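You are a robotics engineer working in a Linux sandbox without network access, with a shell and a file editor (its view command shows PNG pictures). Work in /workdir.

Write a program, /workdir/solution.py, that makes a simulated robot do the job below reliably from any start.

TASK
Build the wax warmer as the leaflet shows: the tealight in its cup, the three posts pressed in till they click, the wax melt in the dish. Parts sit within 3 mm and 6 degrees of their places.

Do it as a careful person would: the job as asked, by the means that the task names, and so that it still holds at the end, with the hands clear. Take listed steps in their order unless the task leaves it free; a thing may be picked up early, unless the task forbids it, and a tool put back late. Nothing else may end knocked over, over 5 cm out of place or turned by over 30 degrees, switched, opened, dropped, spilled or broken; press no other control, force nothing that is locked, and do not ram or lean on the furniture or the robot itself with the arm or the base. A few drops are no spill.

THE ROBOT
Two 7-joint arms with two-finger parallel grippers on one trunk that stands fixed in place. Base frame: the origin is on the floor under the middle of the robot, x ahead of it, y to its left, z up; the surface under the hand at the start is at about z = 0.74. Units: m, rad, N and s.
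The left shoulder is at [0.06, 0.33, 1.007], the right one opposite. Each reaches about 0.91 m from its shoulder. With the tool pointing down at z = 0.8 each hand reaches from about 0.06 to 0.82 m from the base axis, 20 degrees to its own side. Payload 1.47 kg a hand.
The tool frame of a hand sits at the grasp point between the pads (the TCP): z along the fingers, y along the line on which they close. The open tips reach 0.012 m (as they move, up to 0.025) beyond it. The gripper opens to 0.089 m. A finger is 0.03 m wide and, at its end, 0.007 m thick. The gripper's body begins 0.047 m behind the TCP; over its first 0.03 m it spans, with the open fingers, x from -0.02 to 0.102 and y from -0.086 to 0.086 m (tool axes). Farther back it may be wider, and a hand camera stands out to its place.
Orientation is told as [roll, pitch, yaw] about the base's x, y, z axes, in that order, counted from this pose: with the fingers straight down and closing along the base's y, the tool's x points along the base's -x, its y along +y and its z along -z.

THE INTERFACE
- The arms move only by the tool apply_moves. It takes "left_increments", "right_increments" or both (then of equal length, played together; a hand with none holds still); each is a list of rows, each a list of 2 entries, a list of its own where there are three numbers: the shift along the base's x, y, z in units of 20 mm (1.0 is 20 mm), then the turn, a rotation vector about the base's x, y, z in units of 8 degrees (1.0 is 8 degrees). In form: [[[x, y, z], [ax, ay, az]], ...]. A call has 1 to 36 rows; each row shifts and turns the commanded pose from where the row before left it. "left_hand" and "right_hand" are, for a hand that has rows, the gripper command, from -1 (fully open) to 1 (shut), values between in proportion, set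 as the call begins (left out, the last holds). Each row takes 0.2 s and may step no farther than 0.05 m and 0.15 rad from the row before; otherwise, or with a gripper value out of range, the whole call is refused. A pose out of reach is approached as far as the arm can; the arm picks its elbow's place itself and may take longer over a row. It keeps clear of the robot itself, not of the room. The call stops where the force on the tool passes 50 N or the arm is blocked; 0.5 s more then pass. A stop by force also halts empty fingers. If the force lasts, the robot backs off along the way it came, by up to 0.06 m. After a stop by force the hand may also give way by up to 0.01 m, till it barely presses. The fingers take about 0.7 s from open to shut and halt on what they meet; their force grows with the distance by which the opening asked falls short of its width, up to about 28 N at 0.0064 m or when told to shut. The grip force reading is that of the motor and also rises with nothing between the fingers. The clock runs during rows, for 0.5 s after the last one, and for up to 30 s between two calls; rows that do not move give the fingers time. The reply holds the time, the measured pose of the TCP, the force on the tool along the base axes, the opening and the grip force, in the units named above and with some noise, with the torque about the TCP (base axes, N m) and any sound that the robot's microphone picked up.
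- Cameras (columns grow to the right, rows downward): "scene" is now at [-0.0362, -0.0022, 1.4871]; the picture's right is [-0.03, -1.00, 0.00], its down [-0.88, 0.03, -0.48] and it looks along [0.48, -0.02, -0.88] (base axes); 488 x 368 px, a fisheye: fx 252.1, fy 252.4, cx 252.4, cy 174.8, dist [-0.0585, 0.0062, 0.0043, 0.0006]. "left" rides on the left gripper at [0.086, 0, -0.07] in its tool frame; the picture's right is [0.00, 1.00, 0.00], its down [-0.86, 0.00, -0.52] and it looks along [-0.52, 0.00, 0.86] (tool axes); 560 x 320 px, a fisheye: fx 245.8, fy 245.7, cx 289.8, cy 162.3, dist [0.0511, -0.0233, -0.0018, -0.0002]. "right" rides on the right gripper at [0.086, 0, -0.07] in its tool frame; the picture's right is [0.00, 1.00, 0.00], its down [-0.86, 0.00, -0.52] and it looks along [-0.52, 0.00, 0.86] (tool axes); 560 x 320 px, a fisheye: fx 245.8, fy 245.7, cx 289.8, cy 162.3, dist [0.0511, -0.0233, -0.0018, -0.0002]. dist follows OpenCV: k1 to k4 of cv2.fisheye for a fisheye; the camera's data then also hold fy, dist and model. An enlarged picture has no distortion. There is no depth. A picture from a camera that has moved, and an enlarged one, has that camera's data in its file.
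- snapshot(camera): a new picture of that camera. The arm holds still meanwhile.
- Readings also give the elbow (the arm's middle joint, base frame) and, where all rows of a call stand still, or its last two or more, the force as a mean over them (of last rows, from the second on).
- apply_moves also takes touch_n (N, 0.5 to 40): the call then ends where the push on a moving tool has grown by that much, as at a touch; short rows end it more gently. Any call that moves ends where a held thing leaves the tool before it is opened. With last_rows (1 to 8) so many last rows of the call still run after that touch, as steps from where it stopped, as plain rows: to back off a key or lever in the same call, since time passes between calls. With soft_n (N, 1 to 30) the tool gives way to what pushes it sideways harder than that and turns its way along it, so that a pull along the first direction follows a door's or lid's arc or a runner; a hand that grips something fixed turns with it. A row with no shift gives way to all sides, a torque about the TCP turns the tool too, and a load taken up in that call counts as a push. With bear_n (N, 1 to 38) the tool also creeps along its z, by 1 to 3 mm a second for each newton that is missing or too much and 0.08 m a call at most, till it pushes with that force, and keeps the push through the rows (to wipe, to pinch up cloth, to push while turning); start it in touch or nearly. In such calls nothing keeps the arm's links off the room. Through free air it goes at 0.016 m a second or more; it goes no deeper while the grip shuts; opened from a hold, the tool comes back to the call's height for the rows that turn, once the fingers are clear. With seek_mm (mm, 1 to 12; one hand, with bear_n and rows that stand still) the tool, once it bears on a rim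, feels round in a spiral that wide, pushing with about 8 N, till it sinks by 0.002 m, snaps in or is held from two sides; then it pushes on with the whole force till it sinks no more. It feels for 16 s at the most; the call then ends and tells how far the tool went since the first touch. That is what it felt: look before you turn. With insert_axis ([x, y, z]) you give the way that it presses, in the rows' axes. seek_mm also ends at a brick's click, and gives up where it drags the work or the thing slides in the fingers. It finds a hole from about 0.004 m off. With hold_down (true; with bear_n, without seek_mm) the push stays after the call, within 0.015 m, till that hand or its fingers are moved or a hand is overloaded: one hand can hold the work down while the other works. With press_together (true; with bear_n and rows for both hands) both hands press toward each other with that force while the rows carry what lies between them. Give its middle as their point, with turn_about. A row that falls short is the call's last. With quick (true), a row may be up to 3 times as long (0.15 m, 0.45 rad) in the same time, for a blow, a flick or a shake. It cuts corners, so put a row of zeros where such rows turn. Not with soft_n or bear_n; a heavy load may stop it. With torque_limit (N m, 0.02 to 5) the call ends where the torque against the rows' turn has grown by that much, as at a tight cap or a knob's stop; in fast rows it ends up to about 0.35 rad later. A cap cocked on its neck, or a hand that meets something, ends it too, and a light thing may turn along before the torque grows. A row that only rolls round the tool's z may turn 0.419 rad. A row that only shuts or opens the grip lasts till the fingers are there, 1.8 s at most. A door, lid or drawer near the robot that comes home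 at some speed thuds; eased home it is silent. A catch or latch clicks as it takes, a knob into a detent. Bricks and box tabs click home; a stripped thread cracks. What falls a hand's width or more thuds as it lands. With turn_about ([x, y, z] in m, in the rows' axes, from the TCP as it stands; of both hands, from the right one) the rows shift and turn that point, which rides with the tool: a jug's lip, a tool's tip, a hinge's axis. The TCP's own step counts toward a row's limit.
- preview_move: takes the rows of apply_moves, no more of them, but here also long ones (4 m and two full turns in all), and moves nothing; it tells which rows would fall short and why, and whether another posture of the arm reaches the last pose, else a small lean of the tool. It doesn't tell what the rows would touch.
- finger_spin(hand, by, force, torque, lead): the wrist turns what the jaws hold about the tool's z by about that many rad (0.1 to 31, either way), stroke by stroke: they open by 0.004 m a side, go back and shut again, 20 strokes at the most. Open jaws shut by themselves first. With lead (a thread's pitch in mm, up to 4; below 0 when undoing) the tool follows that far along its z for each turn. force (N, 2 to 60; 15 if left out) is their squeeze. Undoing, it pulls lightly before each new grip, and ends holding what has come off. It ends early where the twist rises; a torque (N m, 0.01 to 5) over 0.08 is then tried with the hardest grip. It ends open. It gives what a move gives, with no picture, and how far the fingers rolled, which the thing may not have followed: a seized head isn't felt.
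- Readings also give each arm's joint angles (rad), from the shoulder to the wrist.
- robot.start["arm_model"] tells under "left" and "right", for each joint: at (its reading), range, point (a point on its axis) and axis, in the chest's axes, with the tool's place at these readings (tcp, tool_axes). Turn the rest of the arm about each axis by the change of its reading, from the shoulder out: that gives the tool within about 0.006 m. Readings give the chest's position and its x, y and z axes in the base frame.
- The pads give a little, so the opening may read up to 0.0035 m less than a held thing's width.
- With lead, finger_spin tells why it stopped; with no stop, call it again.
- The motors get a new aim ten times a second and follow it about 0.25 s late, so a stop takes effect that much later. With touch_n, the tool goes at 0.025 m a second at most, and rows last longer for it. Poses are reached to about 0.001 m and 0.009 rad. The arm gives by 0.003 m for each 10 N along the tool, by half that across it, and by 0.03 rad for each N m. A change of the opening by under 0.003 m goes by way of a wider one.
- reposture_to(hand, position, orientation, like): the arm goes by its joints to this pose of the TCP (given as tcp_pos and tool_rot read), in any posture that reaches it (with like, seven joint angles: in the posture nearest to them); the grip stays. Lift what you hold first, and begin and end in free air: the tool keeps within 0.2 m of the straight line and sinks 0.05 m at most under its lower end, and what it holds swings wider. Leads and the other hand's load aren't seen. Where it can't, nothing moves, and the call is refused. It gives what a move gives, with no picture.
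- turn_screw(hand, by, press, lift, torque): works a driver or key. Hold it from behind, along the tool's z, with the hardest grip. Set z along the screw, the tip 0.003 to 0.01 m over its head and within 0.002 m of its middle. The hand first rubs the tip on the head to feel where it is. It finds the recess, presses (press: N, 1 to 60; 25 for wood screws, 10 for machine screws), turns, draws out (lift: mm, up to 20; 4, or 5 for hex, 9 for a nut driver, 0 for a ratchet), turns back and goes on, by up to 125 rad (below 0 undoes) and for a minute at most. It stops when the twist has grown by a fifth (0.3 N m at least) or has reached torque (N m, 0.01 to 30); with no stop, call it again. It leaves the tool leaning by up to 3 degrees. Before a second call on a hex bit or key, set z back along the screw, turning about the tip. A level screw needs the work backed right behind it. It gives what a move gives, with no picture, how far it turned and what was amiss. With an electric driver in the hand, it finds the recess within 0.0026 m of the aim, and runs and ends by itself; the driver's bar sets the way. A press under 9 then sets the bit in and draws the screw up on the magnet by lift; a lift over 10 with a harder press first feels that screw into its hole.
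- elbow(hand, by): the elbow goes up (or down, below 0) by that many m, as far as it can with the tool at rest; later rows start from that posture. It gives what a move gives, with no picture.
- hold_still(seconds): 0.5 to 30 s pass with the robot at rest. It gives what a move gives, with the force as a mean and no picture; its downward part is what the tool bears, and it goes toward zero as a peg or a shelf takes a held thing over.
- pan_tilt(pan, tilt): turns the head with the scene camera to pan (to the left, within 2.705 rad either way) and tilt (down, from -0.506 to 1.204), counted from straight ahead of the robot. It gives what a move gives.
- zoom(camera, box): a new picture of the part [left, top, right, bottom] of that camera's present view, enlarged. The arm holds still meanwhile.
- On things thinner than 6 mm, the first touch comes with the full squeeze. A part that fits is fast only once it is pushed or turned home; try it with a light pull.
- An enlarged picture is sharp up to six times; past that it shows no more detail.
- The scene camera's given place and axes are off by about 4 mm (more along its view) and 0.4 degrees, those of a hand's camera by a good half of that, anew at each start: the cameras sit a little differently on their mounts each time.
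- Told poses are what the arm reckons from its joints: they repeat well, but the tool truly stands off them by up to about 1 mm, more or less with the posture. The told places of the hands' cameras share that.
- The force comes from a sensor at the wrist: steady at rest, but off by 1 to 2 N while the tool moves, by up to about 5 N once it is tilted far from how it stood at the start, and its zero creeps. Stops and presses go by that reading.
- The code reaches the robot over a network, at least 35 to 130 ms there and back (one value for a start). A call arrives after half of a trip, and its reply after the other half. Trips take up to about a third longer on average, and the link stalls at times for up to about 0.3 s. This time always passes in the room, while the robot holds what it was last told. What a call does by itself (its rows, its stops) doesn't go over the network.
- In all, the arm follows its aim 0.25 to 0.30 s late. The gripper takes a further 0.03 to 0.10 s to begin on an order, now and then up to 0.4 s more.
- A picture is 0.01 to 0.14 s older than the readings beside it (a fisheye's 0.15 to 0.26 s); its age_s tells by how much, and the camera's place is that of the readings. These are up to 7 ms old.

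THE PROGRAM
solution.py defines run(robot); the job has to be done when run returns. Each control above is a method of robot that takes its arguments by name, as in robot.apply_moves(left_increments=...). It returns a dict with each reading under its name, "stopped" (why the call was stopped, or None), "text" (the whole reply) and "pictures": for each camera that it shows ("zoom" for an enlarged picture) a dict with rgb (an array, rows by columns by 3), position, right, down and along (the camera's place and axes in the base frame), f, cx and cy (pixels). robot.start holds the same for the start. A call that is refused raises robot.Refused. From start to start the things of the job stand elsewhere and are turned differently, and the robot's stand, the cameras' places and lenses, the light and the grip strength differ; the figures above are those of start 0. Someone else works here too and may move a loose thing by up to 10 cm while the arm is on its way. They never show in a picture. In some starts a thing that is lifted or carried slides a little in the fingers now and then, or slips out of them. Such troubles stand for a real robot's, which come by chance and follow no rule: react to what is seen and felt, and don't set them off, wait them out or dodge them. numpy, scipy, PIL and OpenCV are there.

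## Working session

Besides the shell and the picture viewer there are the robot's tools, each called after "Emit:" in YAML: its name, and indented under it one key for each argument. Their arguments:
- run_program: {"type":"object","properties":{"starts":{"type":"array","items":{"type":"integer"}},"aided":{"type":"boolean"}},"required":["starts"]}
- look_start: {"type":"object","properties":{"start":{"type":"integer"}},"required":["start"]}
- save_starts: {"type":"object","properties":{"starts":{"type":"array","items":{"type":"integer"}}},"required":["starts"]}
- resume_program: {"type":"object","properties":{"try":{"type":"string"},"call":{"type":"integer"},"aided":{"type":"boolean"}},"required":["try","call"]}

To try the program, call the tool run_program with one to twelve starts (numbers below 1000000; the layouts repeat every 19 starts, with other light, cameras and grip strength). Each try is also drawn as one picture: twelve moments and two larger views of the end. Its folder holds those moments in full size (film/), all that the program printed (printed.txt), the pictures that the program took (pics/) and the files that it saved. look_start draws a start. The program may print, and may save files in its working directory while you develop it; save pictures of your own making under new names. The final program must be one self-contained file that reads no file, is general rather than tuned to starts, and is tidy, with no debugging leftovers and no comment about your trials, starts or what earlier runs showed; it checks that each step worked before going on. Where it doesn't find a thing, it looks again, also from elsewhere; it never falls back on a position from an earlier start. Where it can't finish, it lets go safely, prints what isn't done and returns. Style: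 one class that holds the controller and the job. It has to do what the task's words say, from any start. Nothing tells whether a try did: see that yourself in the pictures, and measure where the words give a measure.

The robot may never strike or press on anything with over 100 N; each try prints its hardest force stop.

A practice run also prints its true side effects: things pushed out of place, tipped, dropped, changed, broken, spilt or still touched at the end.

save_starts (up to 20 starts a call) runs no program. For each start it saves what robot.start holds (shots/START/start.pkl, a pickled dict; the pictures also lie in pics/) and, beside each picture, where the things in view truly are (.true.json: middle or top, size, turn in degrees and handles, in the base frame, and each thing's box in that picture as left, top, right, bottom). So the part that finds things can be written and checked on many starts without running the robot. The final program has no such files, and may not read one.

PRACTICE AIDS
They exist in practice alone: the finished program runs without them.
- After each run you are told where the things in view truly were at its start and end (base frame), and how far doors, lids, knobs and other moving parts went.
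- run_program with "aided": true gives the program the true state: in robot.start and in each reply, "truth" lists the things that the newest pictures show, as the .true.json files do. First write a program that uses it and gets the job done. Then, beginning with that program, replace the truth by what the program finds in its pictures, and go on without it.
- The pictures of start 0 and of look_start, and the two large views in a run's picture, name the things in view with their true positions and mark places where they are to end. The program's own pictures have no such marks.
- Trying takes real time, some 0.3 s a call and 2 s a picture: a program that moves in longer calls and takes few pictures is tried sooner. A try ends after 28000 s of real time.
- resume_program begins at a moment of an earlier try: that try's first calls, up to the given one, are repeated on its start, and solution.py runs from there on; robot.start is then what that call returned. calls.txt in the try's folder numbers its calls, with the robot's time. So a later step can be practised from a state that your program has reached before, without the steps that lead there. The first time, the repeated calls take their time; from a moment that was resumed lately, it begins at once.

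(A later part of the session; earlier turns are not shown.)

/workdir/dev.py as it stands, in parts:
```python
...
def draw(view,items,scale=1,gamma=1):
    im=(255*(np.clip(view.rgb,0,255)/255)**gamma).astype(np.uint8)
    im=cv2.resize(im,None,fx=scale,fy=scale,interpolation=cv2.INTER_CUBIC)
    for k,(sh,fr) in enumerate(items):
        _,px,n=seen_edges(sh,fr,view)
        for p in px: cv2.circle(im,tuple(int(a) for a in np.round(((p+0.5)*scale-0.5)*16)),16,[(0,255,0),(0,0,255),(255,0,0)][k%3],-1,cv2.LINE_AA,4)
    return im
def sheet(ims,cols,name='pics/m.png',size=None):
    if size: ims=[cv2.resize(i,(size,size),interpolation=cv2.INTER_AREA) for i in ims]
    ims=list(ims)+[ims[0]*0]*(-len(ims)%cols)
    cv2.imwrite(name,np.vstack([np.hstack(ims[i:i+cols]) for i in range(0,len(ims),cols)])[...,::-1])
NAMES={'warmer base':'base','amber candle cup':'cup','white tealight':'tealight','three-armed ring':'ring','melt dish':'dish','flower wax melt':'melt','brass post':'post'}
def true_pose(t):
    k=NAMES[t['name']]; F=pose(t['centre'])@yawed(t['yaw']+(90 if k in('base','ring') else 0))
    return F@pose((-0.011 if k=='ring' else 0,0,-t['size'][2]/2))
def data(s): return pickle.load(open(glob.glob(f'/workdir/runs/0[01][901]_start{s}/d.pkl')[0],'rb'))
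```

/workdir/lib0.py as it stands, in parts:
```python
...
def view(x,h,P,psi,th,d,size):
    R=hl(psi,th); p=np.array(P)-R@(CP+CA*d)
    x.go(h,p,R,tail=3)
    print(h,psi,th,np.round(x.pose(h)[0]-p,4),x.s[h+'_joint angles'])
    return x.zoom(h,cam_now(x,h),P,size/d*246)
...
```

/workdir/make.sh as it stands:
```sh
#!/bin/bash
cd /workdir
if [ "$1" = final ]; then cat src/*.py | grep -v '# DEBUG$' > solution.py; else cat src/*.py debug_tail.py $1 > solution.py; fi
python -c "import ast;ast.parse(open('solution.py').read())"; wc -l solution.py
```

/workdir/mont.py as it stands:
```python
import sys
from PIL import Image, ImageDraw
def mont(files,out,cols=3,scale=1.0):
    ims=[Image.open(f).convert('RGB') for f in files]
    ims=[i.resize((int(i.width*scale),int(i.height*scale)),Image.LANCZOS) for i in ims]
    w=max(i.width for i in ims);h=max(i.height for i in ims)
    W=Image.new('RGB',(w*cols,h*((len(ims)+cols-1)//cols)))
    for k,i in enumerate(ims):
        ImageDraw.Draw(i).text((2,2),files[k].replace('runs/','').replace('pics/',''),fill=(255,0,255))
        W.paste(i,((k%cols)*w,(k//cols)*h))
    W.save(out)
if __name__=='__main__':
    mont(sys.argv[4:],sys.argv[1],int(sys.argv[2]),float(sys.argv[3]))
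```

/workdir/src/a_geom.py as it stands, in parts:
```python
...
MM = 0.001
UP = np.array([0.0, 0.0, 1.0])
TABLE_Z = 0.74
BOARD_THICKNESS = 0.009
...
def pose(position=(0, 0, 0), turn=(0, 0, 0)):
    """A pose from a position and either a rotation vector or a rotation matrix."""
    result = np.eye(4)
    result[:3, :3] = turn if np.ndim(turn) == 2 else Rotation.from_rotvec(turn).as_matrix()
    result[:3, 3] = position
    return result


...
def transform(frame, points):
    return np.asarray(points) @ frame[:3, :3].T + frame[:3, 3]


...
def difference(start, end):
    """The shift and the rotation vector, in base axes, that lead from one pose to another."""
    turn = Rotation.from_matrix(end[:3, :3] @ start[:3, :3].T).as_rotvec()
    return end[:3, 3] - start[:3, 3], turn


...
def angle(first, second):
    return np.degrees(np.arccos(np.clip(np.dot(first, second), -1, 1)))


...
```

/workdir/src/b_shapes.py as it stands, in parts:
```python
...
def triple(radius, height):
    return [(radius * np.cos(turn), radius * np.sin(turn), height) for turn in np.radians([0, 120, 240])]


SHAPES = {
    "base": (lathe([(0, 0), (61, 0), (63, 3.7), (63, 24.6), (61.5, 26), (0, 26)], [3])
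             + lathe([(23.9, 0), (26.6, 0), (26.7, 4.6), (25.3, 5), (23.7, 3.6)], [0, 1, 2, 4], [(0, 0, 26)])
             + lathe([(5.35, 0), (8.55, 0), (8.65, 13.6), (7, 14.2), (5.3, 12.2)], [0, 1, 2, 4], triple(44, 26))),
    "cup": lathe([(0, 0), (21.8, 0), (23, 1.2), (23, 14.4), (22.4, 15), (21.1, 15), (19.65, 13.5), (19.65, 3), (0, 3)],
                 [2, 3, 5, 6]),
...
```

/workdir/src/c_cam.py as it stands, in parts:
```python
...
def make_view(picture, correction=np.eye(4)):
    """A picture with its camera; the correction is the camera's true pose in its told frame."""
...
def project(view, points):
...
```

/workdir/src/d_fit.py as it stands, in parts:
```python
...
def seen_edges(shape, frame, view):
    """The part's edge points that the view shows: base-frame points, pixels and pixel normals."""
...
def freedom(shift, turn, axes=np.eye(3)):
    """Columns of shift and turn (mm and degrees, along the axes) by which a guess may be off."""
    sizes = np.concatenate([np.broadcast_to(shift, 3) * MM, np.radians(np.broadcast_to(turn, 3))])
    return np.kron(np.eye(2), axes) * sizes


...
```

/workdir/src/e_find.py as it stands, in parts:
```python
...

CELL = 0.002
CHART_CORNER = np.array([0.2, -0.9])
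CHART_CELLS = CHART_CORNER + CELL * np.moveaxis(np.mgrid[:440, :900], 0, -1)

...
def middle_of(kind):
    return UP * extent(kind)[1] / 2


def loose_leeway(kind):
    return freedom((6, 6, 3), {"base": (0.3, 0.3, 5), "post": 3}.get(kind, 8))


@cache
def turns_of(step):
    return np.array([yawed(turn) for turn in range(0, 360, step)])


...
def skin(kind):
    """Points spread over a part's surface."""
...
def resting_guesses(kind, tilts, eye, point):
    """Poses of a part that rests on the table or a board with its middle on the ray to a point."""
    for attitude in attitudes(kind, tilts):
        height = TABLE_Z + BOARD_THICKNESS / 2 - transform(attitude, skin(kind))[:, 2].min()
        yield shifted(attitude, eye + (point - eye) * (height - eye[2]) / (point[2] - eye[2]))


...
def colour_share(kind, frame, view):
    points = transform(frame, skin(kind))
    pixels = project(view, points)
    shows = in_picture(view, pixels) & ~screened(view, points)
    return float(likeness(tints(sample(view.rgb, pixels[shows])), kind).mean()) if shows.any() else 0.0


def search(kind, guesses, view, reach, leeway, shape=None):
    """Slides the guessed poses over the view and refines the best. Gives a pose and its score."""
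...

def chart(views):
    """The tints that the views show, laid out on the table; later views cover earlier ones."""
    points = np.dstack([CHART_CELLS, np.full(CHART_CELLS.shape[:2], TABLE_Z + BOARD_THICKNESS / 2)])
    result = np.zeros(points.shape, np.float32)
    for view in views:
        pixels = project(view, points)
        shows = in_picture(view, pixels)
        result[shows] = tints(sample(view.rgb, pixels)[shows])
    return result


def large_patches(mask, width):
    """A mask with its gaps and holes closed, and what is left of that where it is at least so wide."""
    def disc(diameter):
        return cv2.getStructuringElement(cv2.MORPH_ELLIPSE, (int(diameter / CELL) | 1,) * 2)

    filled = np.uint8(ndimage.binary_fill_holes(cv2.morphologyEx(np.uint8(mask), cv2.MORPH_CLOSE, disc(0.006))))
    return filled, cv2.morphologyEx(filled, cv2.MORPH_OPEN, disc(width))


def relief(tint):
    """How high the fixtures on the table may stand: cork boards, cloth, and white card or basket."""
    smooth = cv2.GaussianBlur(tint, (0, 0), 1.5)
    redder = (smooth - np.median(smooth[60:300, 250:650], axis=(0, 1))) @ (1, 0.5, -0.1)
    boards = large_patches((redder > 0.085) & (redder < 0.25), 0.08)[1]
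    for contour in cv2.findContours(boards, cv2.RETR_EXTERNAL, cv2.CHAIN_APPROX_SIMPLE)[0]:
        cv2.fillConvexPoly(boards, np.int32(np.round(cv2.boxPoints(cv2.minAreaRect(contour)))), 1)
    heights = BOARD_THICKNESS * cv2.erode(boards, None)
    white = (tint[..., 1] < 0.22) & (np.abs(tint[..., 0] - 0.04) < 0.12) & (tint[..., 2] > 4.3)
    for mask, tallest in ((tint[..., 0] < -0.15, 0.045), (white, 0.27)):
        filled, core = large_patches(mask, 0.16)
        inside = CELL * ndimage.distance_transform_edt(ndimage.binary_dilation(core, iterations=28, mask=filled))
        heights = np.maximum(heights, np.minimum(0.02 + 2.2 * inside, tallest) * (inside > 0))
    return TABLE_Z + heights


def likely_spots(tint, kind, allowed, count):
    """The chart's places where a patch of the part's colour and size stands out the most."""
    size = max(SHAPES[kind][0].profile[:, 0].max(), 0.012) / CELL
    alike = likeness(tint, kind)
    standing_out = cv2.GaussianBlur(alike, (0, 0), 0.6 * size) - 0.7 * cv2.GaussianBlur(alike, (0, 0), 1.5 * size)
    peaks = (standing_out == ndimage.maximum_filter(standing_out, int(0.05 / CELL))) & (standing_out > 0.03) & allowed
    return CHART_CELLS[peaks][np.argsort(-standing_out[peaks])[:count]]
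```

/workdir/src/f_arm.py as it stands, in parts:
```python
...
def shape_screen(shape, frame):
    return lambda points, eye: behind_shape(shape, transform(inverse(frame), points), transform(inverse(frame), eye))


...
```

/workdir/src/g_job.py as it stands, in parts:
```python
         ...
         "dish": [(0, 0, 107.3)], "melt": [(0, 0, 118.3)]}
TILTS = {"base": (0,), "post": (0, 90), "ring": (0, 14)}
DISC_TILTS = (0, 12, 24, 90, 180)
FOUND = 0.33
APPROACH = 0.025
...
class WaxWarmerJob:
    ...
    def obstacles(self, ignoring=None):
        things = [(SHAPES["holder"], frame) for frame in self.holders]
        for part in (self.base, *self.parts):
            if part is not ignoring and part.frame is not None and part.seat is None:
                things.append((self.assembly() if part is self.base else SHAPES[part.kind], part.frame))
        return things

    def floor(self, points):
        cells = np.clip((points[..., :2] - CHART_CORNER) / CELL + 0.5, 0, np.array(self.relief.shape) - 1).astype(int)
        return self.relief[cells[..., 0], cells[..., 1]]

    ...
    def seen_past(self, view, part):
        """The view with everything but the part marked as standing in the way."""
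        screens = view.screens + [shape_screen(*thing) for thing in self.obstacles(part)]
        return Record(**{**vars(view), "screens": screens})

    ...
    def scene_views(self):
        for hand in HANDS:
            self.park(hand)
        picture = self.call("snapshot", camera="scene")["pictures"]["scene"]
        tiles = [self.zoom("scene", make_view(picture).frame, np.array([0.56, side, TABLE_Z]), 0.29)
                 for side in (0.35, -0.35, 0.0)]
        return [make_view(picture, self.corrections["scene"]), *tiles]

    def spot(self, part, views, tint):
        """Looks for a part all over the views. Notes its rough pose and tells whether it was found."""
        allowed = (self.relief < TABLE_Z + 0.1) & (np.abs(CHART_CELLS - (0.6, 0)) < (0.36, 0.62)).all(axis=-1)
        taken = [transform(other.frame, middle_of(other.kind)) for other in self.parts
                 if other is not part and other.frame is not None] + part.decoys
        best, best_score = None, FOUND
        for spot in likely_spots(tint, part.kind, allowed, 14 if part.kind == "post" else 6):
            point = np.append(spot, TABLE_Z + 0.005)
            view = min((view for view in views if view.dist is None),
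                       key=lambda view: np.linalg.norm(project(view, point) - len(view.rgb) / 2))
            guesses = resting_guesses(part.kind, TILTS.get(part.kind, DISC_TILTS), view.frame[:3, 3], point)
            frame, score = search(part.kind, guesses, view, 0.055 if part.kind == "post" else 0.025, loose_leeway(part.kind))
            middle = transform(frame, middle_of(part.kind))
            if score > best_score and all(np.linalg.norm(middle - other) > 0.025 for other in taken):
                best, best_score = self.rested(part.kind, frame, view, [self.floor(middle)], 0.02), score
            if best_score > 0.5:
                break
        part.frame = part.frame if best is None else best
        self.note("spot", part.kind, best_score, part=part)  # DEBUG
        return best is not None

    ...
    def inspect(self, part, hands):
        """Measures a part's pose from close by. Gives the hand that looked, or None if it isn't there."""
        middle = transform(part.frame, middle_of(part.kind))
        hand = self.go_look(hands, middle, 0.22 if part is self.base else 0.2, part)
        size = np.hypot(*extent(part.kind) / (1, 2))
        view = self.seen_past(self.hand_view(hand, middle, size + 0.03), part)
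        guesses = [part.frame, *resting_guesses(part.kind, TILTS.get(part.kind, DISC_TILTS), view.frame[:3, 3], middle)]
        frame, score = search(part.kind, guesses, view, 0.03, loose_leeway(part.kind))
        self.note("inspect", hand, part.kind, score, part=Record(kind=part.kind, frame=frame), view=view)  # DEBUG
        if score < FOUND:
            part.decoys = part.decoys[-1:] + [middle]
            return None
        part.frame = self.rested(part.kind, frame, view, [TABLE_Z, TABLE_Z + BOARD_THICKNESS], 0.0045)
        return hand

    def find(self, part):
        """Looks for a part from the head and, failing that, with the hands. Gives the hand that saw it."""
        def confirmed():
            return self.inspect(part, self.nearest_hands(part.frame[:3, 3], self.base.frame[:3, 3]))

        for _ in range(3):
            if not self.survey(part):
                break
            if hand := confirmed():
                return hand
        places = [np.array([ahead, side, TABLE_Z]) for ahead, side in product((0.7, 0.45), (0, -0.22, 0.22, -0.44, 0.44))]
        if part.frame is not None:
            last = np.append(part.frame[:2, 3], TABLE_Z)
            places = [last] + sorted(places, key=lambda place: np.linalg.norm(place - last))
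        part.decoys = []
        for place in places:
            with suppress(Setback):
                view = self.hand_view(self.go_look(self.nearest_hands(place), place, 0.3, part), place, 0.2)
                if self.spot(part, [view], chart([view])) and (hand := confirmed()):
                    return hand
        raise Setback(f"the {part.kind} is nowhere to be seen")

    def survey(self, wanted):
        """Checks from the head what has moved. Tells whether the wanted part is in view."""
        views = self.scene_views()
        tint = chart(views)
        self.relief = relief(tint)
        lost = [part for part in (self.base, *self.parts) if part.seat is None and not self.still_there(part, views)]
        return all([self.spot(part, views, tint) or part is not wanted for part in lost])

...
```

```bash
cd /workdir && cut -c1-220 runs/016_start17/log.txt | head -120
```

```text
3s c3 calibrate left 0.9
6s c6 calibrate right 0.9
10s c11 spot base 0.63 | err [ 5.5 -2.5  0.3] tilt 0.2 0 yaw 0.7
14s c13 inspect left base 0.69 | err [ 0.6 -1.1  1.2] tilt 0.1 0 yaw 0.1 v001
21s c19 spot cup 0.64 | err [-0.7  0.2  4.1] tilt 170.0 0
21s c19 spot tealight 0.59 | err [ 0.7 -0.6 -5.1] tilt 175.7 0
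22s c19 spot post 0.71 | err [ 36.9  11.9 -39.3] tilt 89.0 0
24s c19 spot post 0.71 | err [ 48.1  19.5 -48.1] tilt 92.1 0
26s c19 spot post 0.68 | err [ 37.8   9.  -39.5] tilt 89.2 0
27s c19 spot ring 0.68 | err [2.1 0.3 0.2] tilt 0.4 0 yaw -0.1
28s c19 spot dish 0.63 | err [ 4.9 -0.8  0.3] tilt 0.8 0
28s c19 spot melt 0.79 | err [2.4 0.1 0.3] tilt 2.2 0 yaw -4.4
40s c25 inspect right cup 0.78 | err [-0.   0.   0.7] tilt 179.7 0 v002
40s c25 SETBACK the cup can't be gripped where it is
52s c33 inspect right cup 0.79 | err [0.2 0.1 0.9] tilt 179.7 0 v003
52s c33 SETBACK the cup can't be gripped where it is
64s c41 inspect right cup 0.79 | err [0.6 0.2 0.8] tilt 179.8 0 v004
64s c41 SETBACK the cup can't be gripped where it is
75s c49 inspect right cup 0.79 | err [0.1 0.1 1.1] tilt 179.7 0 v005
75s c49 SETBACK the cup can't be gripped where it is
87s c57 inspect right cup 0.79 | err [0.1 0.2 1.1] tilt 179.7 0 v006
87s c57 SETBACK the cup can't be gripped where it is
98s c65 inspect right cup 0.78 | err [0.1 0.1 0.9] tilt 179.7 0 v007
98s c65 SETBACK the cup can't be gripped where it is
109s c73 inspect right cup 0.79 | err [0.1 0.2 0.8] tilt 179.7 0 v008
109s c73 SETBACK the cup can't be gripped where it is
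```

```bash
cd /workdir && python - <<'E'
p='/workdir/src/e_find.py'; s=open(p).read()
s=s.replace('''def chart(views):''','''def locate(kind, view, point, reach):
    """A part's pose and score near a point. It counts as fallen only on clearly more evidence."""
    shape = SHAPES[kind]
    stances = {"base": [(shape, [0])],
               "ring": [(shape, [0, 14])],
               "post": [(shape + SHAPES["holder"], [0]), (shape, [0]), (shape, [90])],
               }.get(kind, [(shape, [0, 12, 24]), (shape, [90]), (shape, [180])])
    best, best_evidence = None, -np.inf
    for shape, tilts in stances:
        guesses = resting_guesses(kind, tilts, view.frame[:3, 3], point)
        leeway = freedom((6, 6, 3), {"base": (0.3, 0.3, 5), "post": 1 + tilts[0] / 15}.get(kind, 8))
        frame, score = search(kind, guesses, view, reach, leeway, shape)
        evidence = len(seen_edges(shape, frame, view)[0]) * max(score - 0.25, 0.01 * score)
        if evidence > 1.25 * best_evidence:
            best, best_evidence = (frame, score), evidence
    return best


def chart(views):''')
a=s.index('def loose_leeway'); b=s.index('@cache\ndef turns_of'); s=s[:a]+s[b:]
open(p,'w').write(s)
p='/workdir/src/g_job.py'; s=open(p).read()
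s=s.replace("""            guesses = resting_guesses(part.kind, TILTS.get(part.kind, DISC_TILTS), view.frame[:3, 3], point)
            frame, score = search(part.kind, guesses, view, 0.055 if part.kind == "post" else 0.025, loose_leeway(part.kind))
""","""            frame, score = locate(part.kind, view, point, 0.055 if part.kind == "post" else 0.025)
""")
s=s.replace("""        guesses = [part.frame, *resting_guesses(part.kind, TILTS.get(part.kind, DISC_TILTS), view.frame[:3, 3], middle)]
        frame, score = search(part.kind, guesses, view, 0.03, loose_leeway(part.kind))
""","""        frame, score = locate(part.kind, view, middle, 0.03)
""")
s=s.replace('''TILTS = {"base": (0,), "post": (0, 90), "ring": (0, 14)}
DISC_TILTS = (0, 12, 24, 90, 180)
''','')
s=s.replace("""        screens = view.screens + [shape_screen(*thing) for thing in self.obstacles(part)]
""","""        screens = view.screens + [shape_screen(*thing) for thing in self.obstacles(part)[len(self.holders):]]
""")
open(p,'w').write(s)
E
sed -i 's/\[a-f\]_/[a-g]_/' dev.py
cat > t4.py <<'E'
from dev import *
class Fake:
    Refused=Exception
WaxWarmerJob.note=lambda s,*a,**k:SC.append(a[2]) if a[0]=='spot' else None
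def job(s):
    D=data(s); r=Fake(); r.start=pickle.load(open(f'shots/{s}/start.pkl','rb')); J=WaxWarmerJob(r)
    J.scene_views=lambda:[make_view(p,J.corrections['scene']) for p in [D['scene']]+D['tiles']]
    V=J.scene_views(); J.relief=relief(chart(V)); J.spot(J.base,V,chart(V)); B=true_pose(D['T']['warmer base'][0])
    J.corrections['scene']=pose(difference(J.base.frame,B)[0]@V[0].frame[:3,:3]); J.base.frame=B
    J.survey(J.base); return J,D
SC=[]
if __name__=='__main__':
  for s in map(int,sys.argv[1:]):
    SC.clear(); t=time.time(); J,D=job(s); out=[f"{SC[0]:.2f} {np.linalg.norm(J.corrections['scene'][:3,3])*1000:.0f}"]
    for p,sc in zip(J.parts,SC[1:]):
        if p.frame is None: out.append(p.kind+' MISS'); continue
        tt=min((t for n in NAMES if NAMES[n]==p.kind for t in D['T'][n]),key=lambda t:np.linalg.norm(p.frame[:3,3]-t['centre']))
        e=(transform(p.frame,middle_of(p.kind))-transform(true_pose(tt),middle_of(p.kind)))*1000
        out.append(f"{p.kind[:2]} {sc:.2f} {e[0]:.0f},{e[1]:.0f},{e[2]:.0f} t{angle(p.frame[:3,2],UP)-tt['tilt']:.0f}")
    print(s,'|'.join(out),f'{time.time()-t:.0f}s',flush=True)
E
export OMP_NUM_THREADS=1; (python t4.py 0 1 2 3 4 5 6 7 8 9 > o1 2>&1 &  python t4.py 10 11 12 13 14 15 16 17 18 > o2 2>&1; wait); cat o1 o2
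```

```text
0 0.57 6|cu 0.53 -2,-1,1 t1|te 0.55 1,1,1 t2|po 0.57 2,2,-0 t0|po 0.58 1,3,-0 t1|po 0.59 2,2,-0 t0|ri 0.67 -2,1,0 t0|di 0.59 0,-0,1 t3|me 0.77 -0,-1,0 t1 22s
1 0.64 9|cu 0.60 -3,-1,2 t4|te 0.64 1,-3,-0 t1|po 0.63 5,2,-0 t1|po 0.64 5,3,-0 t0|po 0.61 4,1,-0 t0|ri 0.67 2,1,0 t0|di 0.59 -3,-0,0 t0|me 0.82 -1,-1,0 t2 26s
2 0.60 3|cu 0.55 -4,-0,3 t6|te 0.67 -2,0,1 t2|po 0.63 3,1,-0 t1|po 0.61 2,1,-0 t0|po 0.61 2,1,-0 t1|ri 0.71 1,1,0 t0|di 0.61 -2,-2,1 t2|me 0.74 -0,-0,-3 t-6 25s
3 0.61 5|cu 0.59 -4,-0,1 t1|te 0.60 -2,-2,1 t2|po 0.59 2,3,-0 t0|po 0.60 3,3,-0 t1|po 0.63 3,5,-0 t0|ri 0.65 -1,2,1 t-0|di 0.62 -0,-4,1 t2|me 0.84 1,-4,0 t1 26s
4 0.61 11|cu 0.62 -7,3,6 t-9|te 0.58 -1,1,1 t4|po 0.59 2,0,-0 t0|po 0.61 2,-0,-0 t0|po 0.62 2,-0,-0 t1|ri 0.71 2,0,-4 t-0|di 0.64 -1,1,-0 t-0|me 0.78 -2,1,0 t2 21s
5 0.63 5|cu 0.61 -2,2,-3 t-8|te 0.68 -3,2,1 t3|po 0.65 1,-2,-0 t1|po 0.63 0,-2,-0 t1|po 0.61 1,-3,-0 t1|ri 0.71 8,1,-9 t1|di 0.62 -4,2,0 t1|me 0.73 -1,-1,0 t3 16s
6 0.63 7|cu 0.63 -4,-1,3 t7|te 0.64 -2,-2,-1 t1|po 0.63 4,1,-0 t0|po 0.64 5,2,-0 t0|po 0.62 3,0,-0 t0|ri 0.68 3,2,0 t1|di 0.63 -2,-0,0 t0|me 0.78 -3,1,0 t1 23s
7 0.59 8|cu 0.57 -2,1,2 t5|te 0.73 2,0,1 t2|po 0.58 0,0,-0 t0|po 0.58 -1,-0,-0 t1|po 0.59 -0,-0,-0 t1|ri 0.63 0,0,1 t1|di 0.58 1,1,0 t0|me 0.79 1,-0,0 t1 22s
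8 0.57 10|cu 0.58 1,3,3 t7|te 0.66 4,2,1 t1|po 0.58 -2,1,-0 t1|po 0.59 -3,0,-0 t1|po 0.58 -2,1,-0 t1|ri 0.63 -1,0,1 t-1|di 0.63 13,-2,-8 t2|me 0.75 1,1,0 t2 15s
9 0.59 7|cu 0.54 -0,-1,0 t2|te 0.41 51,51,4 t62|po 0.59 1,2,-0 t0|po 0.60 1,3,-0 t0|po 0.59 1,2,-0 t0|ri 0.69 -2,1,-1 t0|di 0.59 -2,-1,0 t1|me 0.74 -2,-1,0 t1 26s
10 0.58 14|cu 0.49 -3,0,2 t3|te 0.69 -1,0,1 t0|po 0.58 0,1,-0 t1|po 0.58 0,1,-0 t1|po 0.58 1,1,-0 t0|ri 0.61 -2,0,1 t1|di 0.65 1,-1,1 t2|me 0.77 0,-1,0 t1 24s
11 0.63 3|cu 0.55 -2,1,2 t4|te 0.66 -0,0,1 t2|po 0.65 -0,1,-0 t1|po 0.61 0,0,-0 t0|po 0.63 -0,1,-0 t0|ri 0.74 -0,-1,0 t1|di 0.64 1,0,0 t1|me 0.77 1,0,0 t2 26s
12 0.60 15|cu 0.52 -0,-1,-2 t-8|te 0.59 -1,-0,1 t2|po 0.60 1,1,-0 t1|po 0.57 1,1,-0 t1|po 0.59 1,2,-0 t0|ri 0.69 -2,-0,0 t0|di 0.60 -1,-1,1 t2|me 0.77 -2,-1,0 t1 26s
13 0.59 9|cu 0.58 0,5,3 t6|te 0.68 -1,4,1 t3|po 0.63 1,-3,-0 t1|po 0.61 0,-2,-0 t1|po 0.62 1,-3,-0 t1|ri 0.72 4,-0,1 t1|di 0.59 -2,2,0 t1|me 0.73 2,2,-3 t-10 21s
14 0.60 7|cu 0.63 -0,-1,3 t6|te 0.70 0,-2,1 t1|po 0.61 2,3,-0 t1|po 0.62 1,3,-0 t0|po 0.63 2,2,-0 t1|ri 0.73 -1,1,1 t-0|di 0.62 -1,-3,0 t1|me 0.81 2,-1,0 t0 24s
15 0.60 6|cu 0.58 -2,2,2 t5|te 0.60 -1,-0,1 t4|po 0.61 -0,0,-0 t1|po 0.61 -0,-0,-0 t1|po 0.62 -0,-0,-0 t1|ri 0.69 -0,-0,0 t0|di 0.63 -2,2,1 t3|me 0.82 0,1,0 t1 26s
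16 0.60 7|cu 0.61 -2,1,3 t6|te 0.56 -3,-0,1 t3|po 0.61 -1,3,-0 t0|po 0.62 -2,3,-0 t1|po 0.61 -0,2,-0 t0|ri 0.71 -3,1,-1 t-1|di 0.65 1,-1,0 t1|me 0.80 -2,-0,0 t1 17s
17 0.63 6|cu 0.61 1,1,2 t5|te 0.58 1,1,1 t4|po 0.63 -1,1,-0 t1|po 0.63 -1,1,-0 t1|po 0.62 -0,1,-0 t1|ri 0.69 2,1,0 t0|di 0.64 5,-0,0 t1|me 0.79 2,1,0 t2 17s
18 0.63 6|cu 0.45 -5,-0,8 t79|te 0.70 -1,-1,1 t2|po 0.61 1,2,-0 t0|po 0.60 -0,3,-0 t1|po 0.59 0,2,-0 t1|ri 0.71 -2,-0,0 t0|di 0.63 -2,-2,1 t2|me 0.84 -0,-2,0 t0 27s
```

```bash
cd /workdir && cat > t5.py <<'E'
from t4 import *
ims=[]
for s,k in((9,'tealight'),(18,'cup')):
    D=data(s); V=[make_view(p) for p in [D['scene']]+D['tiles']]; C=chart(V); H=relief(C)
    for xy in likely_spots(C,k,(H<0.84)&(np.abs(CHART_CELLS - (0.6, 0)) < (0.36, 0.62)).all(axis=-1),8):
        P=np.r_[xy,.745]; v=min(V[1:],key=lambda v:np.linalg.norm(project(v,P)-244))
        f,sc=locate(k,v,P,.025); print(s,xy,round(sc,2),round(colour_share(k,f,v),2),round(angle(f[:3,2],UP)))
        c=(project(v,P)*3).astype(int)+120; im=np.pad(draw(v,[(SHAPES[k],f)],3),((120,120),(120,120),(0,0))); ims.append(im[c[1]-100:c[1]+100,c[0]-100:c[0]+100])
sheet(ims,8)
E
python t5.py
```

```text
9 [ 0.812 -0.31 ] 0.41 0.78 86
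9 [0.808 0.42 ] 0.31 0.89 27
9 [0.854 0.072] 0.37 0.86 39
9 [ 0.634 -0.028] 0.36 0.83 5
9 [0.808 0.522] 0.27 0.77 96
9 [ 0.718 -0.014] 0.53 0.64 28
9 [ 0.696 -0.09 ] 0.44 0.69 1
9 [0.554 0.48 ] 0.17 0.85 33
18 [ 0.578 -0.202] 0.44 0.23 100
18 [ 0.756 -0.34 ] 0.23 0.13 7
18 [0.798 0.224] 0.36 0.2 88
18 [0.792 0.288] 0.36 0.2 88
18 [0.794 0.158] 0.36 0.19 89
18 [ 0.254 -0.204] 0.18 0.07 104
```

View /workdir/pics/m.png

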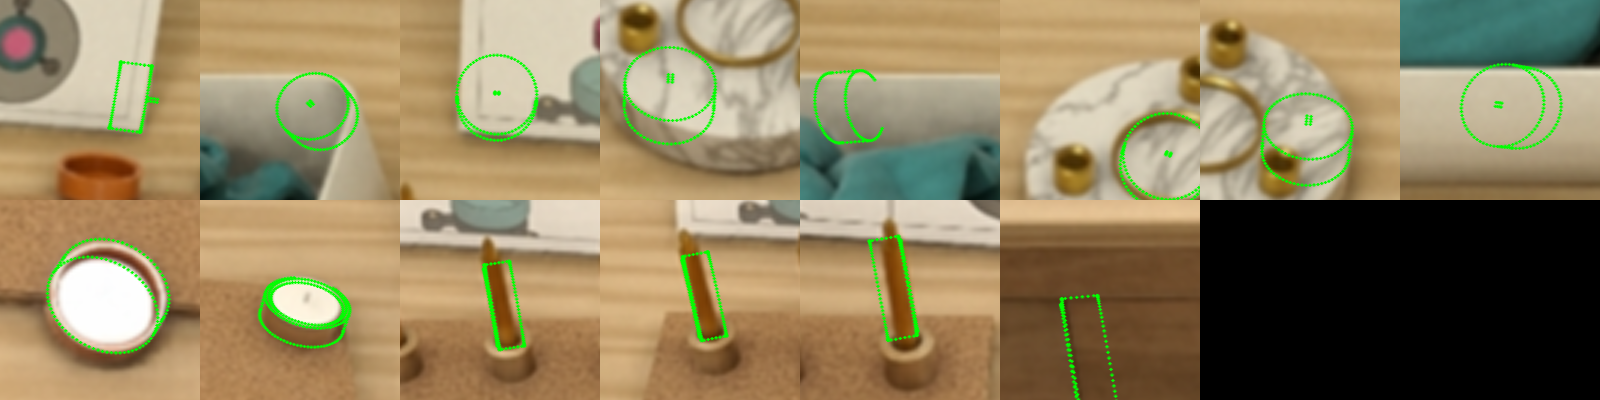

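```bash
cd /workdir && python - <<'E'
p='/workdir/src/e_find.py'; s=open(p).read()
s=s.replace("""        evidence = len(seen_edges(shape, frame, view)[0]) * max(score - 0.25, 0.01 * score)
        if evidence > 1.25 * best_evidence:
""","""        score -= 0.08 if tilts[0] else 0.0
        evidence = len(seen_edges(shape, frame, view)[0]) * max(score - 0.25, 0.01 * score)
        if evidence > best_evidence:
""")
a=s.index('def large_patches'); b=s.index('def likely_spots')
s=s[:a]+'''def disc(diameter):
    return cv2.getStructuringElement(cv2.MORPH_ELLIPSE, (int(diameter / CELL) | 1,) * 2)


def patches(mask, width):
    """The regions of a chart's mask that are at least so wide, with their gaps and holes closed."""
    filled = np.uint8(ndimage.binary_fill_holes(cv2.morphologyEx(np.uint8(mask), cv2.MORPH_CLOSE, disc(0.006))))
    return cv2.morphologyEx(filled, cv2.MORPH_OPEN, disc(width))


def covered_by(parts, eye):
    """The chart's cells that these parts hide from the eye."""
    mask = np.zeros(CHART_CELLS.shape[:2], np.uint8)
    for part in parts:
        if part.frame is not None:
            rays = transform(part.frame, skin(part.kind)) - eye
            cells = ((eye + rays * (CHART_LEVEL - eye[2]) / rays[:, 2:])[:, :2] - CHART_CORNER) / CELL
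            cv2.fillConvexPoly(mask, cv2.convexHull(np.int32(cells[:, ::-1] + 0.5)), 1)
    return mask > 0


def relief(tint, covered):
    """How high the fixtures on the table may stand: cork boards, cloth, and white card or basket."""
    smooth = cv2.GaussianBlur(tint, (0, 0), 1.5)
    redder = (smooth - np.median(smooth[60:300, 250:650], axis=(0, 1))) @ (1, 0.5, -0.1)
    boards = patches((redder > 0.085) & (redder < 0.25), 0.08)
    for contour in cv2.findContours(boards, cv2.RETR_EXTERNAL, cv2.CHAIN_APPROX_SIMPLE)[0]:
        cv2.fillConvexPoly(boards, np.int32(np.round(cv2.boxPoints(cv2.minAreaRect(contour)))), 1)
    heights = BOARD_THICKNESS * cv2.erode(boards, None)
    white = (tint[..., 1] < 0.22) & (np.abs(tint[..., 0] - 0.04) < 0.12) & (tint[..., 2] > 4.3)
    for mask, tallest in ((tint[..., 0] < -0.15, 0.045), (white & ~covered, 0.27)):
        region = ndimage.binary_dilation(patches(mask, 0.16), iterations=28, mask=patches(mask, 0.065))
        inside = CELL * ndimage.distance_transform_edt(region)
        heights = np.maximum(heights, np.minimum(0.02 + 2.2 * inside, tallest) * region)
    return TABLE_Z + heights


'''+s[b:]
s=s.replace("np.full(CHART_CELLS.shape[:2], TABLE_Z + BOARD_THICKNESS / 2)","np.full(CHART_CELLS.shape[:2], CHART_LEVEL)").replace("height = TABLE_Z + BOARD_THICKNESS / 2 - ","height = CHART_LEVEL - ")
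s=s.replace("CELL = 0.002\n","CELL = 0.002\nCHART_LEVEL = TABLE_Z + BOARD_THICKNESS / 2\n")
open(p,'w').write(s)
p='/workdir/src/g_job.py'; s=open(p).read()
s=s.replace("def spot(self, part, views, tint):","def spot(self, part, views, tint, others):")
s=s.replace('"""Looks for a part all over the views. Notes its rough pose and tells whether it was found."""','"""Looks for a part wherever the others aren\'t. Notes its rough pose and tells whether it shows."""')
s=s.replace("""        allowed = (self.relief < TABLE_Z + 0.1) & (np.abs(CHART_CELLS - (0.6, 0)) < (0.36, 0.62)).all(axis=-1)
        taken = [transform(other.frame, middle_of(other.kind)) for other in self.parts
                 if other is not part and other.frame is not None] + part.decoys
""","""        others = [other for other in others if other is not part and other.frame is not None]
        allowed = (self.relief < TABLE_Z + 0.02) & (np.abs(CHART_CELLS - (0.6, 0)) < (0.36, 0.62)).all(axis=-1)
        allowed &= ~covered_by(others, views[0].frame[:3, 3])
        taken = [transform(other.frame, middle_of(other.kind)) for other in others] + part.decoys
""")
s=s.replace("best, best_score = None, FOUND","best, best_score = None, FOUND").replace('14 if part.kind == "post" else 6','8')
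s=s.replace("self.spot(part, [view], chart([view]))","self.spot(part, [view], chart([view]), self.parts)")
s=s.replace("self.relief = relief(tint)","self.relief = relief(tint, covered_by([self.base], views[0].frame[:3, 3]))")
s=s.replace("self.spot(part, views, tint) or","self.spot(part, views, tint, [self.base, *self.parts]) or")
s=s.replace("""        views = self.scene_views()
        self.relief = relief(chart(views))
        if self.spot(self.base, views, chart(views)):""","""        views = self.scene_views()
        self.relief = relief(chart(views), covered_by([], None))
        if self.spot(self.base, views, chart(views), []):""")
s=s.replace("[self.floor(middle)], 0.02)","[self.floor(middle + np.array(triple(10, 0)) * MM).max()], 0.02)")
open(p,'w').write(s)
E
sed -i 's/relief(chart(V)); J.spot(J.base,V,chart(V))/relief(chart(V),covered_by([],None)); J.spot(J.base,V,chart(V),[])/' t4.py
export OMP_NUM_THREADS=1; (python t4.py 0 5 8 > o1 2>&1 &  python t4.py 9 18 2 > o2 2>&1; wait); cat o1 o2; ./make.sh
```

```text
0 0.57 6|cu 0.53 -2,-1,1 t1|te 0.55 1,1,1 t2|po 0.57 2,2,-0 t0|po 0.58 1,3,-0 t1|po 0.59 2,2,-0 t0|ri 0.67 -2,1,0 t0|di 0.59 0,-0,1 t3|me 0.77 -0,-1,0 t1 11s
5 0.63 5|cu 0.61 -8,5,6 t-8|te 0.68 -3,2,1 t3|po 0.65 1,-2,-0 t1|po 0.63 0,-2,-0 t1|po 0.61 1,-3,-0 t1|ri 0.71 8,1,-9 t1|di 0.62 -4,2,0 t1|me 0.73 -1,-1,0 t3 10s
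8 0.57 10|cu 0.58 1,3,3 t7|te 0.66 4,2,1 t1|po 0.58 -2,1,-0 t1|po 0.59 -3,0,-0 t1|po 0.58 -2,1,-0 t1|ri 0.63 -1,0,1 t-1|di 0.63 4,2,1 t2|me 0.75 1,1,0 t2 10s
9 0.59 7|cu 0.54 -0,-1,0 t2|te 0.55 0,-0,-1 t0|po 0.59 1,2,-0 t0|po 0.60 1,3,-0 t0|po 0.59 1,2,-0 t0|ri 0.69 -2,1,-1 t0|di 0.59 -2,-1,0 t1|me 0.74 -2,-1,0 t1 9s
18 0.63 6|cu 0.37 -12,2,17 t79|te 0.70 -1,-1,1 t2|po 0.61 1,2,-0 t0|po 0.60 -0,3,-0 t1|po 0.59 0,2,-0 t1|ri 0.71 -2,-0,0 t0|di 0.63 -2,-2,1 t2|me 0.84 -0,-2,0 t0 16s
2 0.60 3|cu 0.55 -4,-0,3 t6|te 0.67 -2,0,1 t2|po 0.63 3,1,-0 t1|po 0.61 2,1,-0 t0|po 0.61 2,1,-0 t1|ri 0.71 1,1,0 t0|di 0.61 -2,-2,1 t2|me 0.74 -0,-0,-3 t-6 9s
1220 solution.py
```

Emit:
run_program:
  starts: [17]
  aided: true

```text
start 17: the program ran to its end; ended at 382 s after 234 calls; force stops 0; side effects: none; picture: runs/017_start17/film.png
truly, at the start (base frame, m): warmer base middle [0.497, 0.019, 0.76], turned 9.0 degrees; amber candle cup middle [0.556, -0.23, 0.756], turned 118.0 degrees; white tealight middle [0.385, -0.124, 0.752], turned 158.0 degrees; three-armed ring middle [0.666, -0.024, 0.745], turned -4.0 degrees; melt dish middle [0.66, -0.327, 0.761], turned 138.0 degrees; flower wax melt middle [0.6, -0.11, 0.749], turned -130.0 degrees; brass post middle [0.637, 0.265, 0.794], turned 90.0 degrees; brass post middle [0.637, 0.205, 0.794], turned 90.0 degrees; brass post middle [0.637, 0.145, 0.794], turned 90.0 degrees; dish board middle [0.584, -0.247, 0.744], turned -96.0 degrees; post board middle [0.575, 0.205, 0.754], turned -90.0 degrees; teal t-shirt middle [0.573, 0.534, 0.79], its own corners (two of the hem, then the upper outer ends) [[0.672, 0.491, 0.746], [0.64, 0.51, 0.745], [0.67, 0.574, 0.775], [0.67, 0.559, 0.748]],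 the middle of its top edge [0.514, 0.556, 0.822], 12% lying open
truly, at the end (base frame, m): warmer base middle [0.497, 0.019, 0.76], turned 9.0 degrees; amber candle cup middle [0.497, 0.018, 0.773], turned 163.0 degrees; white tealight middle [0.497, 0.019, 0.782], turned 163.0 degrees; three-armed ring middle [0.495, 0.03, 0.849], turned 9.0 degrees; melt dish middle [0.496, 0.019, 0.859], turned 177.0 degrees; flower wax melt middle [0.498, 0.02, 0.867], turned -100.0 degrees; brass post middle [0.538, 0.003, 0.812], turned 54.0 degrees; brass post middle [0.49, 0.062, 0.812], turned 69.0 degrees; brass post middle [0.463, -0.009, 0.812], turned 69.0 degrees; teal t-shirt middle [0.573, 0.534, 0.79], its own corners (two of the hem, then the upper outer ends) [[0.672, 0.491, 0.746], [0.64, 0.51, 0.745], [0.67, 0.574, 0.775], [0.67, 0.559, 0.748]], the middle of its top edge [0.514, 0.556, 0.822], 12% lying open; washing basket middle [0.57, 0.54, 0.782], turned -90.0 degrees; folded teal t-shirt middle [0.629, -0.579, 0.769], turned -89.0 degrees; dish board middle [0.584, -0.247, 0.744], turned -96.0 degrees; folded teal t-shirt middle [0.646, -0.574, 0.749], turned -91.0 degrees; post board middle [0.575, 0.205, 0.754], turned -90.0 degrees
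Setback: the cup has moved
Setback: stopped in row 8 (right hand): the held thing left the tool; the commanded pose is now the measured one
The wax warmer is built.
```

```bash
cd /workdir && cut -c1-200 runs/017_start17/log.txt | head -130
```

```text
3s c3 calibrate left 0.9
6s c6 calibrate right 0.9
10s c11 spot base 0.63 | err [ 5.5 -2.5  0.3] tilt 0.2 0 yaw 0.7
14s c13 inspect left base 0.69 | err [ 0.4 -1.   0.9] tilt 0.1 0 yaw 0.1 v001
22s c19 spot cup 0.6 | err [0.7 0.4 2.3] tilt 4.8 0
24s c19 spot tealight 0.59 | err [ 0.7 -0.2  1.2] tilt 3.5 0
25s c19 spot post 0.61 | err [-1.3  0.1 -0.4] tilt 1.0 0
26s c19 spot post 0.62 | err [-0.7  0.5 -0.4] tilt 1.0 0
28s c19 spot post 0.62 | err [ 0.   0.5 -0.4] tilt 0.8 0
29s c19 spot ring 0.68 | err [1.8 0.2 0.3] tilt 0.5 0 yaw -0.1
31s c19 spot dish 0.64 | err [ 4.9 -0.7  0.3] tilt 0.8 0
32s c19 spot melt 0.79 | err [ 2.2 -0.1  0.2] tilt 2.1 0 yaw -4.5
48s c25 inspect right cup 0.75 | err [0.1 0.3 0.5] tilt 0.2 0 v002
49s c25 plan right True 1 4.9 lean 0 0 cost 4.3
52s c27 check 0.04148178582017065 | err [-13.   68.    0.6] tilt 0.3 0 v003
54s c29 SETBACK the cup has moved
65s c35 spot cup 0.61 | err [1.3 0.9 2.6] tilt 5.7 0
70s c37 inspect right cup 0.74 | err [0.3 0.3 0.7] tilt 0.3 0 v004
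71s c37 plan right True 1 4.9 lean 0 0 cost 4.3
73s c39 check 0.77 | err [0.4 0.2 0.7] tilt 0.3 0 v005
76s c41 grip 0.0451 26.9 [-0.2  0.8 -0.8]
83s c44 held 0.78 0.78 [ 0.1 -0.   0.8] [0.  0.2 0. ] [ 0.1 -0.   0.8] [0.  0.2 0. ] | err [ 0.   0.5 -0.2] tilt 0.4 0 v006
83s c44 held | err [ 0.   0.5 -0.2] tilt 0.4 0
84s c45 base 0.72 | err [-0.3  0.1 -0.3] tilt 0.2 0 yaw 0.0 v007
88s c47 down False gap 0.0 short 0.5  [0.1, 0.8, 0.3]
92s c51 base 0.74 | err [-0.2  0.8 -0. ] tilt 0.3 0 yaw -0.0 v008
92s c52 seated 0.76 [-0.1 -0.3  0.3] 0.2 | err [-0.3  1.4  0.6] tilt 0.4 0 v009
104s c60 inspect right tealight 0.65 | err [ 0.3  0.8 -0.1] tilt 2.2 0 v010
105s c60 plan right False 1 0.8 lean 2 0 cost 0.0
108s c62 check 0.61 | err [0.2 1.  0.4] tilt 2.0 0 v011
110s c64 grip 0.0377 26.7 [-0.2  0.1 -0.4]
115s c68 SETBACK stopped in row 8 (right hand): the held thing left the tool; the commanded pose is now the measured one
126s c76 inspect right tealight 0.64 | err [-0.5  0.1 -1.7] tilt 2.3 0 v012
129s c76 plan right False 1 0.8 lean 2 0 cost 0.0
131s c78 check 0.68 | err [-0.3  0.1 -0.8] tilt 2.0 0 v013
134s c80 grip 0.0377 27.0 [-0.1 -0.5  0.5]
139s c83 held 0.27 0.44 [ 1.   1.6 -3.7] [1.7 0.2 0. ] [-0.3 -0.2 -6.1] [-0.7  1.2 -0. ] | err [ 0.3  0.1 -0.7] tilt 1.3 1 v014
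139s c83 held | err [ 0.3  0.1 -0.7] tilt 1.3 1
140s c84 base 0.66 | err [-0.3  0.2 -0.1] tilt 0.4 0 yaw -0.0 v015
143s c86 down False gap 0.0 short -0.2  [0.0, 0.6, 0.6]
148s c90 base 0.71 | err [-0.5  0.3 -0.2] tilt 0.4 0 yaw -0.1 v016
149s c91 seated 0.83 [0.9 0.3 0.8] 0.3 | err [0.5 0.5 0.4] tilt 0.4 0 v017
159s c99 inspect left post 0.7 | err [-0.1 -0.4  0.1] tilt 0.5 0 v018
160s c99 plan left True 1 0.6 lean 1 0 cost 0.0
162s c101 check 0.62 | err [-1.2 -0.7 -0.3] tilt 0.3 0 v019
165s c103 grip 0.0101 26.8 [-0.6  0.5  0.4]
171s c106 held 0.64 0.65 [ 1.1 -1.   0.8] [-0.1 -0.1 -0. ] [ 1.4 -1.1  1.2] [0.1 0.1 0. ] | err [ 0.8 -1.   0.8] tilt 0.5 0 v020
171s c106 held | err [ 0.4 -0.7  0.3] tilt 0.3 0
172s c107 base 0.57 | err [ 0.1 -1.   0.6] tilt 0.3 0 yaw 0.2 v021
176s c109 heard snap
176s c109 down False gap 0.0 short -0.4 snap [-1.2, 1.3, 0.0]
180s c113 base 0.59 | err [ 0.6 -1.   0.8] tilt 0.2 0 yaw 0.1 v022
181s c114 seated 0.75 [ 0.4 -0.2  0.2] 0.5 | err [ 0.9 -0.9  0.5] tilt 0.3 0 v023
194s c122 inspect left post 0.71 | err [-0.3 -0.2  0.3] tilt 0.4 0 v024
195s c122 plan left True 1 0.4 lean 0 0 cost 0.0
197s c124 check 0.6 | err [-1.5 -0.  -0.2] tilt 0.3 0 v025
201s c126 grip 0.0096 26.9 [-0.2  0.6  0.2]
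209s c129 held 0.66 0.66 [ 1.6 -1.2  0. ] [-0.  -0.2  0. ] [ 1.5 -1.1 -0.2] [-0.1 -0.3  0. ] | err [ 0.3 -0.6  0.6] tilt 0.2 0 v026
209s c129 held | err [ 0.5 -0.7  0.8] tilt 0.1 0
211s c130 base 0.6 | err [ 0.5 -1.1  0.9] tilt 0.1 0 yaw 0.0 v027
216s c132 heard snap
216s c132 down False gap 0.0 short 0.1 snap [0.5, 0.1, -2.1]
221s c136 base 0.61 | err [ 0.5 -1.   0.8] tilt 0.1 0 yaw 0.0 v028
222s c137 seated 0.69 [-0.1  0.1 -0.4] 0.1 | err [ 0.2 -0.5  0.2] tilt 0.2 0 v029
235s c145 inspect left post 0.71 | err [-0.  -0.2  0.2] tilt 0.6 0 v030
235s c145 plan left True 1 0.7 lean 1 0 cost 0.0
238s c147 check 0.58 | err [-1.8  0.  -0.2] tilt 0.2 0 v031
240s c149 grip 0.0096 27.1 [ 0.1 -0.2  0.1]
246s c152 held 0.63 0.66 [ 0.8 -0.6  0.9] [-0.1 -0.4 -0. ] [ 1.1 -0.8  1.4] [ 0.  -0.1  0. ] | err [ 0.4 -1.4  0.6] tilt 0.2 0 v032
246s c152 held | err [-0.1 -1.   0.1] tilt 0.4 0
248s c153 base 0.58 | err [ 0.7 -1.4  0.8] tilt 0.1 0 yaw 0.0 v033
252s c155 heard snap
252s c155 down False gap 0.0 short -0.8 snap [-1.6, 1.1, 0.7]
257s c159 base 0.59 | err [ 0.8 -1.1  0.8] tilt 0.1 0 yaw 0.1 v034
258s c160 seated 0.73 [-0.6  0.4 -0.7] 0.2 | err [ 0.  -0.6 -0.2] tilt 0.2 0 v035
271s c168 inspect right ring 0.69 | err [0.7 0.6 0.4] tilt 0.3 0 yaw -0.7 v036
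272s c168 plan right True 1 1.8 lean 0 0 cost 0.3
274s c170 check 0.71 | err [0.4 0.6 0.3] tilt 0.4 0 yaw -0.7 v037
277s c172 grip 0.0545 27.4 [-0.1  0.4 -0.1]
285s c175 held 0.68 0.68 [-0.3 -0.4 -0.1] [-0.2 -0.2 -0.1] [-0.3 -0.4 -0.1] [-0.2 -0.2 -0.1] | err [0.3 0.7 0. ] tilt 0.3 1 yaw -0.1 v038
285s c175 held | err [0.3 0.7 0. ] tilt 0.3 1 yaw -0.1
286s c176 base 0.64 | err [ 0.   0.5 -0.3] tilt 0.3 0 yaw -0.0 v039
291s c178 down False gap 0.0 short 0.4  [-0.2, 0.2, 0.1]
296s c182 base 0.65 | err [-0.5  0.4 -0.6] tilt 0.3 0 yaw -0.1 v040
297s c183 seated 0.71 [-0.4  0.3  0.1] 0.1 | err [-0.4  0.1 -0.2] tilt 0.4 0 yaw -0.2 v041
308s c191 inspect right dish 0.76 | err [0.6 0.1 0.1] tilt 0.5 0 v042
308s c191 plan right True 1 0.6 lean 0 0 cost 0.0
311s c193 check 0.79 | err [ 0.1 -0.   0. ] tilt 0.4 0 v043
313s c195 grip 0.0581 26.4 [ 0.3 -0.2  0.1]
322s c198 held 0.73 0.73 [-0.3 -0.4 -0.2] [-0.2 -0.1  0. ] [-0.3 -0.4 -0.2] [-0.2 -0.1  0. ] | err [ 0.2  0.2 -0.5] tilt 0.1 0 v044
322s c198 held | err [ 0.3  0.2 -0.5] tilt 0.1 0
323s c199 base 0.57 | err [0.1 0.3 0. ] tilt 0.2 0 yaw -0.1 v045
328s c201 down False gap 0.0 short -0.1  [-0.1, 0.3, 0.4]
333s c205 base 0.6 | err [-0.4  0.6 -0. ] tilt 0.2 0 yaw -0.1 v046
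335s c206 seated 0.76 [-0.5  0.7 -0.4] 0.2 | err [-0.2  0.9 -0.2] tilt 0.4 0 v047
345s c214 inspect right melt 0.77 | err [0.2 0.3 0.2] tilt 0.4 0 yaw -0.7 v048
348s c214 plan right False 1 0.8 lean 0 0 cost 0.0
352s c216 check 0.7 | err [-0.2  0.6 -0.1] tilt 0.4 0 yaw -0.6 v049
355s c218 grip 0.0341 26.9 [ 0.2 -0.1 -0.3]
361s c221 held 0.61 0.68 [-0.3 -0.5  0.3] [0.2 0.1 0.2] [-0.4 -0.5  0.2] [-0.2  0.2  5.8] | err [-0.3  0.3 -1. ] tilt 0.2 1 yaw -4.4 v050
361s c221 held | err [-0.3  0.3 -1. ] tilt 0.2 1 yaw -4.4
363s c222 base 0.43 | err [-0.2  0.6 -0. ] tilt 0.2 0 yaw -0.1 v051
366s c224 held 0.68 0.69 [0.  0.  0.1] [0.1 0.  0.3] [0.1 0.1 0.1] [-0.  -0.1  3.3] | err [ 0.   0.3 -0.8] tilt 0.1 1 yaw -1.8 v052
366s c224 held | err [-0.   0.2 -0.9] tilt 0.3 1 yaw -4.8
367s c225 base 0.41 | err [0.  0.5 0.2] tilt 0.2 0 yaw -0.1 v053
372s c227 down True gap 8.8 short -0.1  [-0.3, 0.4, 0.3]
376s c231 base 0.45 | err [-0.3  0.6 -0.1] tilt 0.2 0 yaw -0.1 v054
377s c232 seated 0.53 [ 1.2  0.1 -1. ] 0.9 | err [-0.7 -0.2 -0.9] tilt 1.1 0 yaw 13.6 v055
```

```bash
cd /workdir && R=runs/017_start17; python mont.py pics/m.png 3 0.9 $R/v025* $R/v026* $R/v010* $R/v052* $R/v053* $R/v055*
```

```text
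(no output)
```

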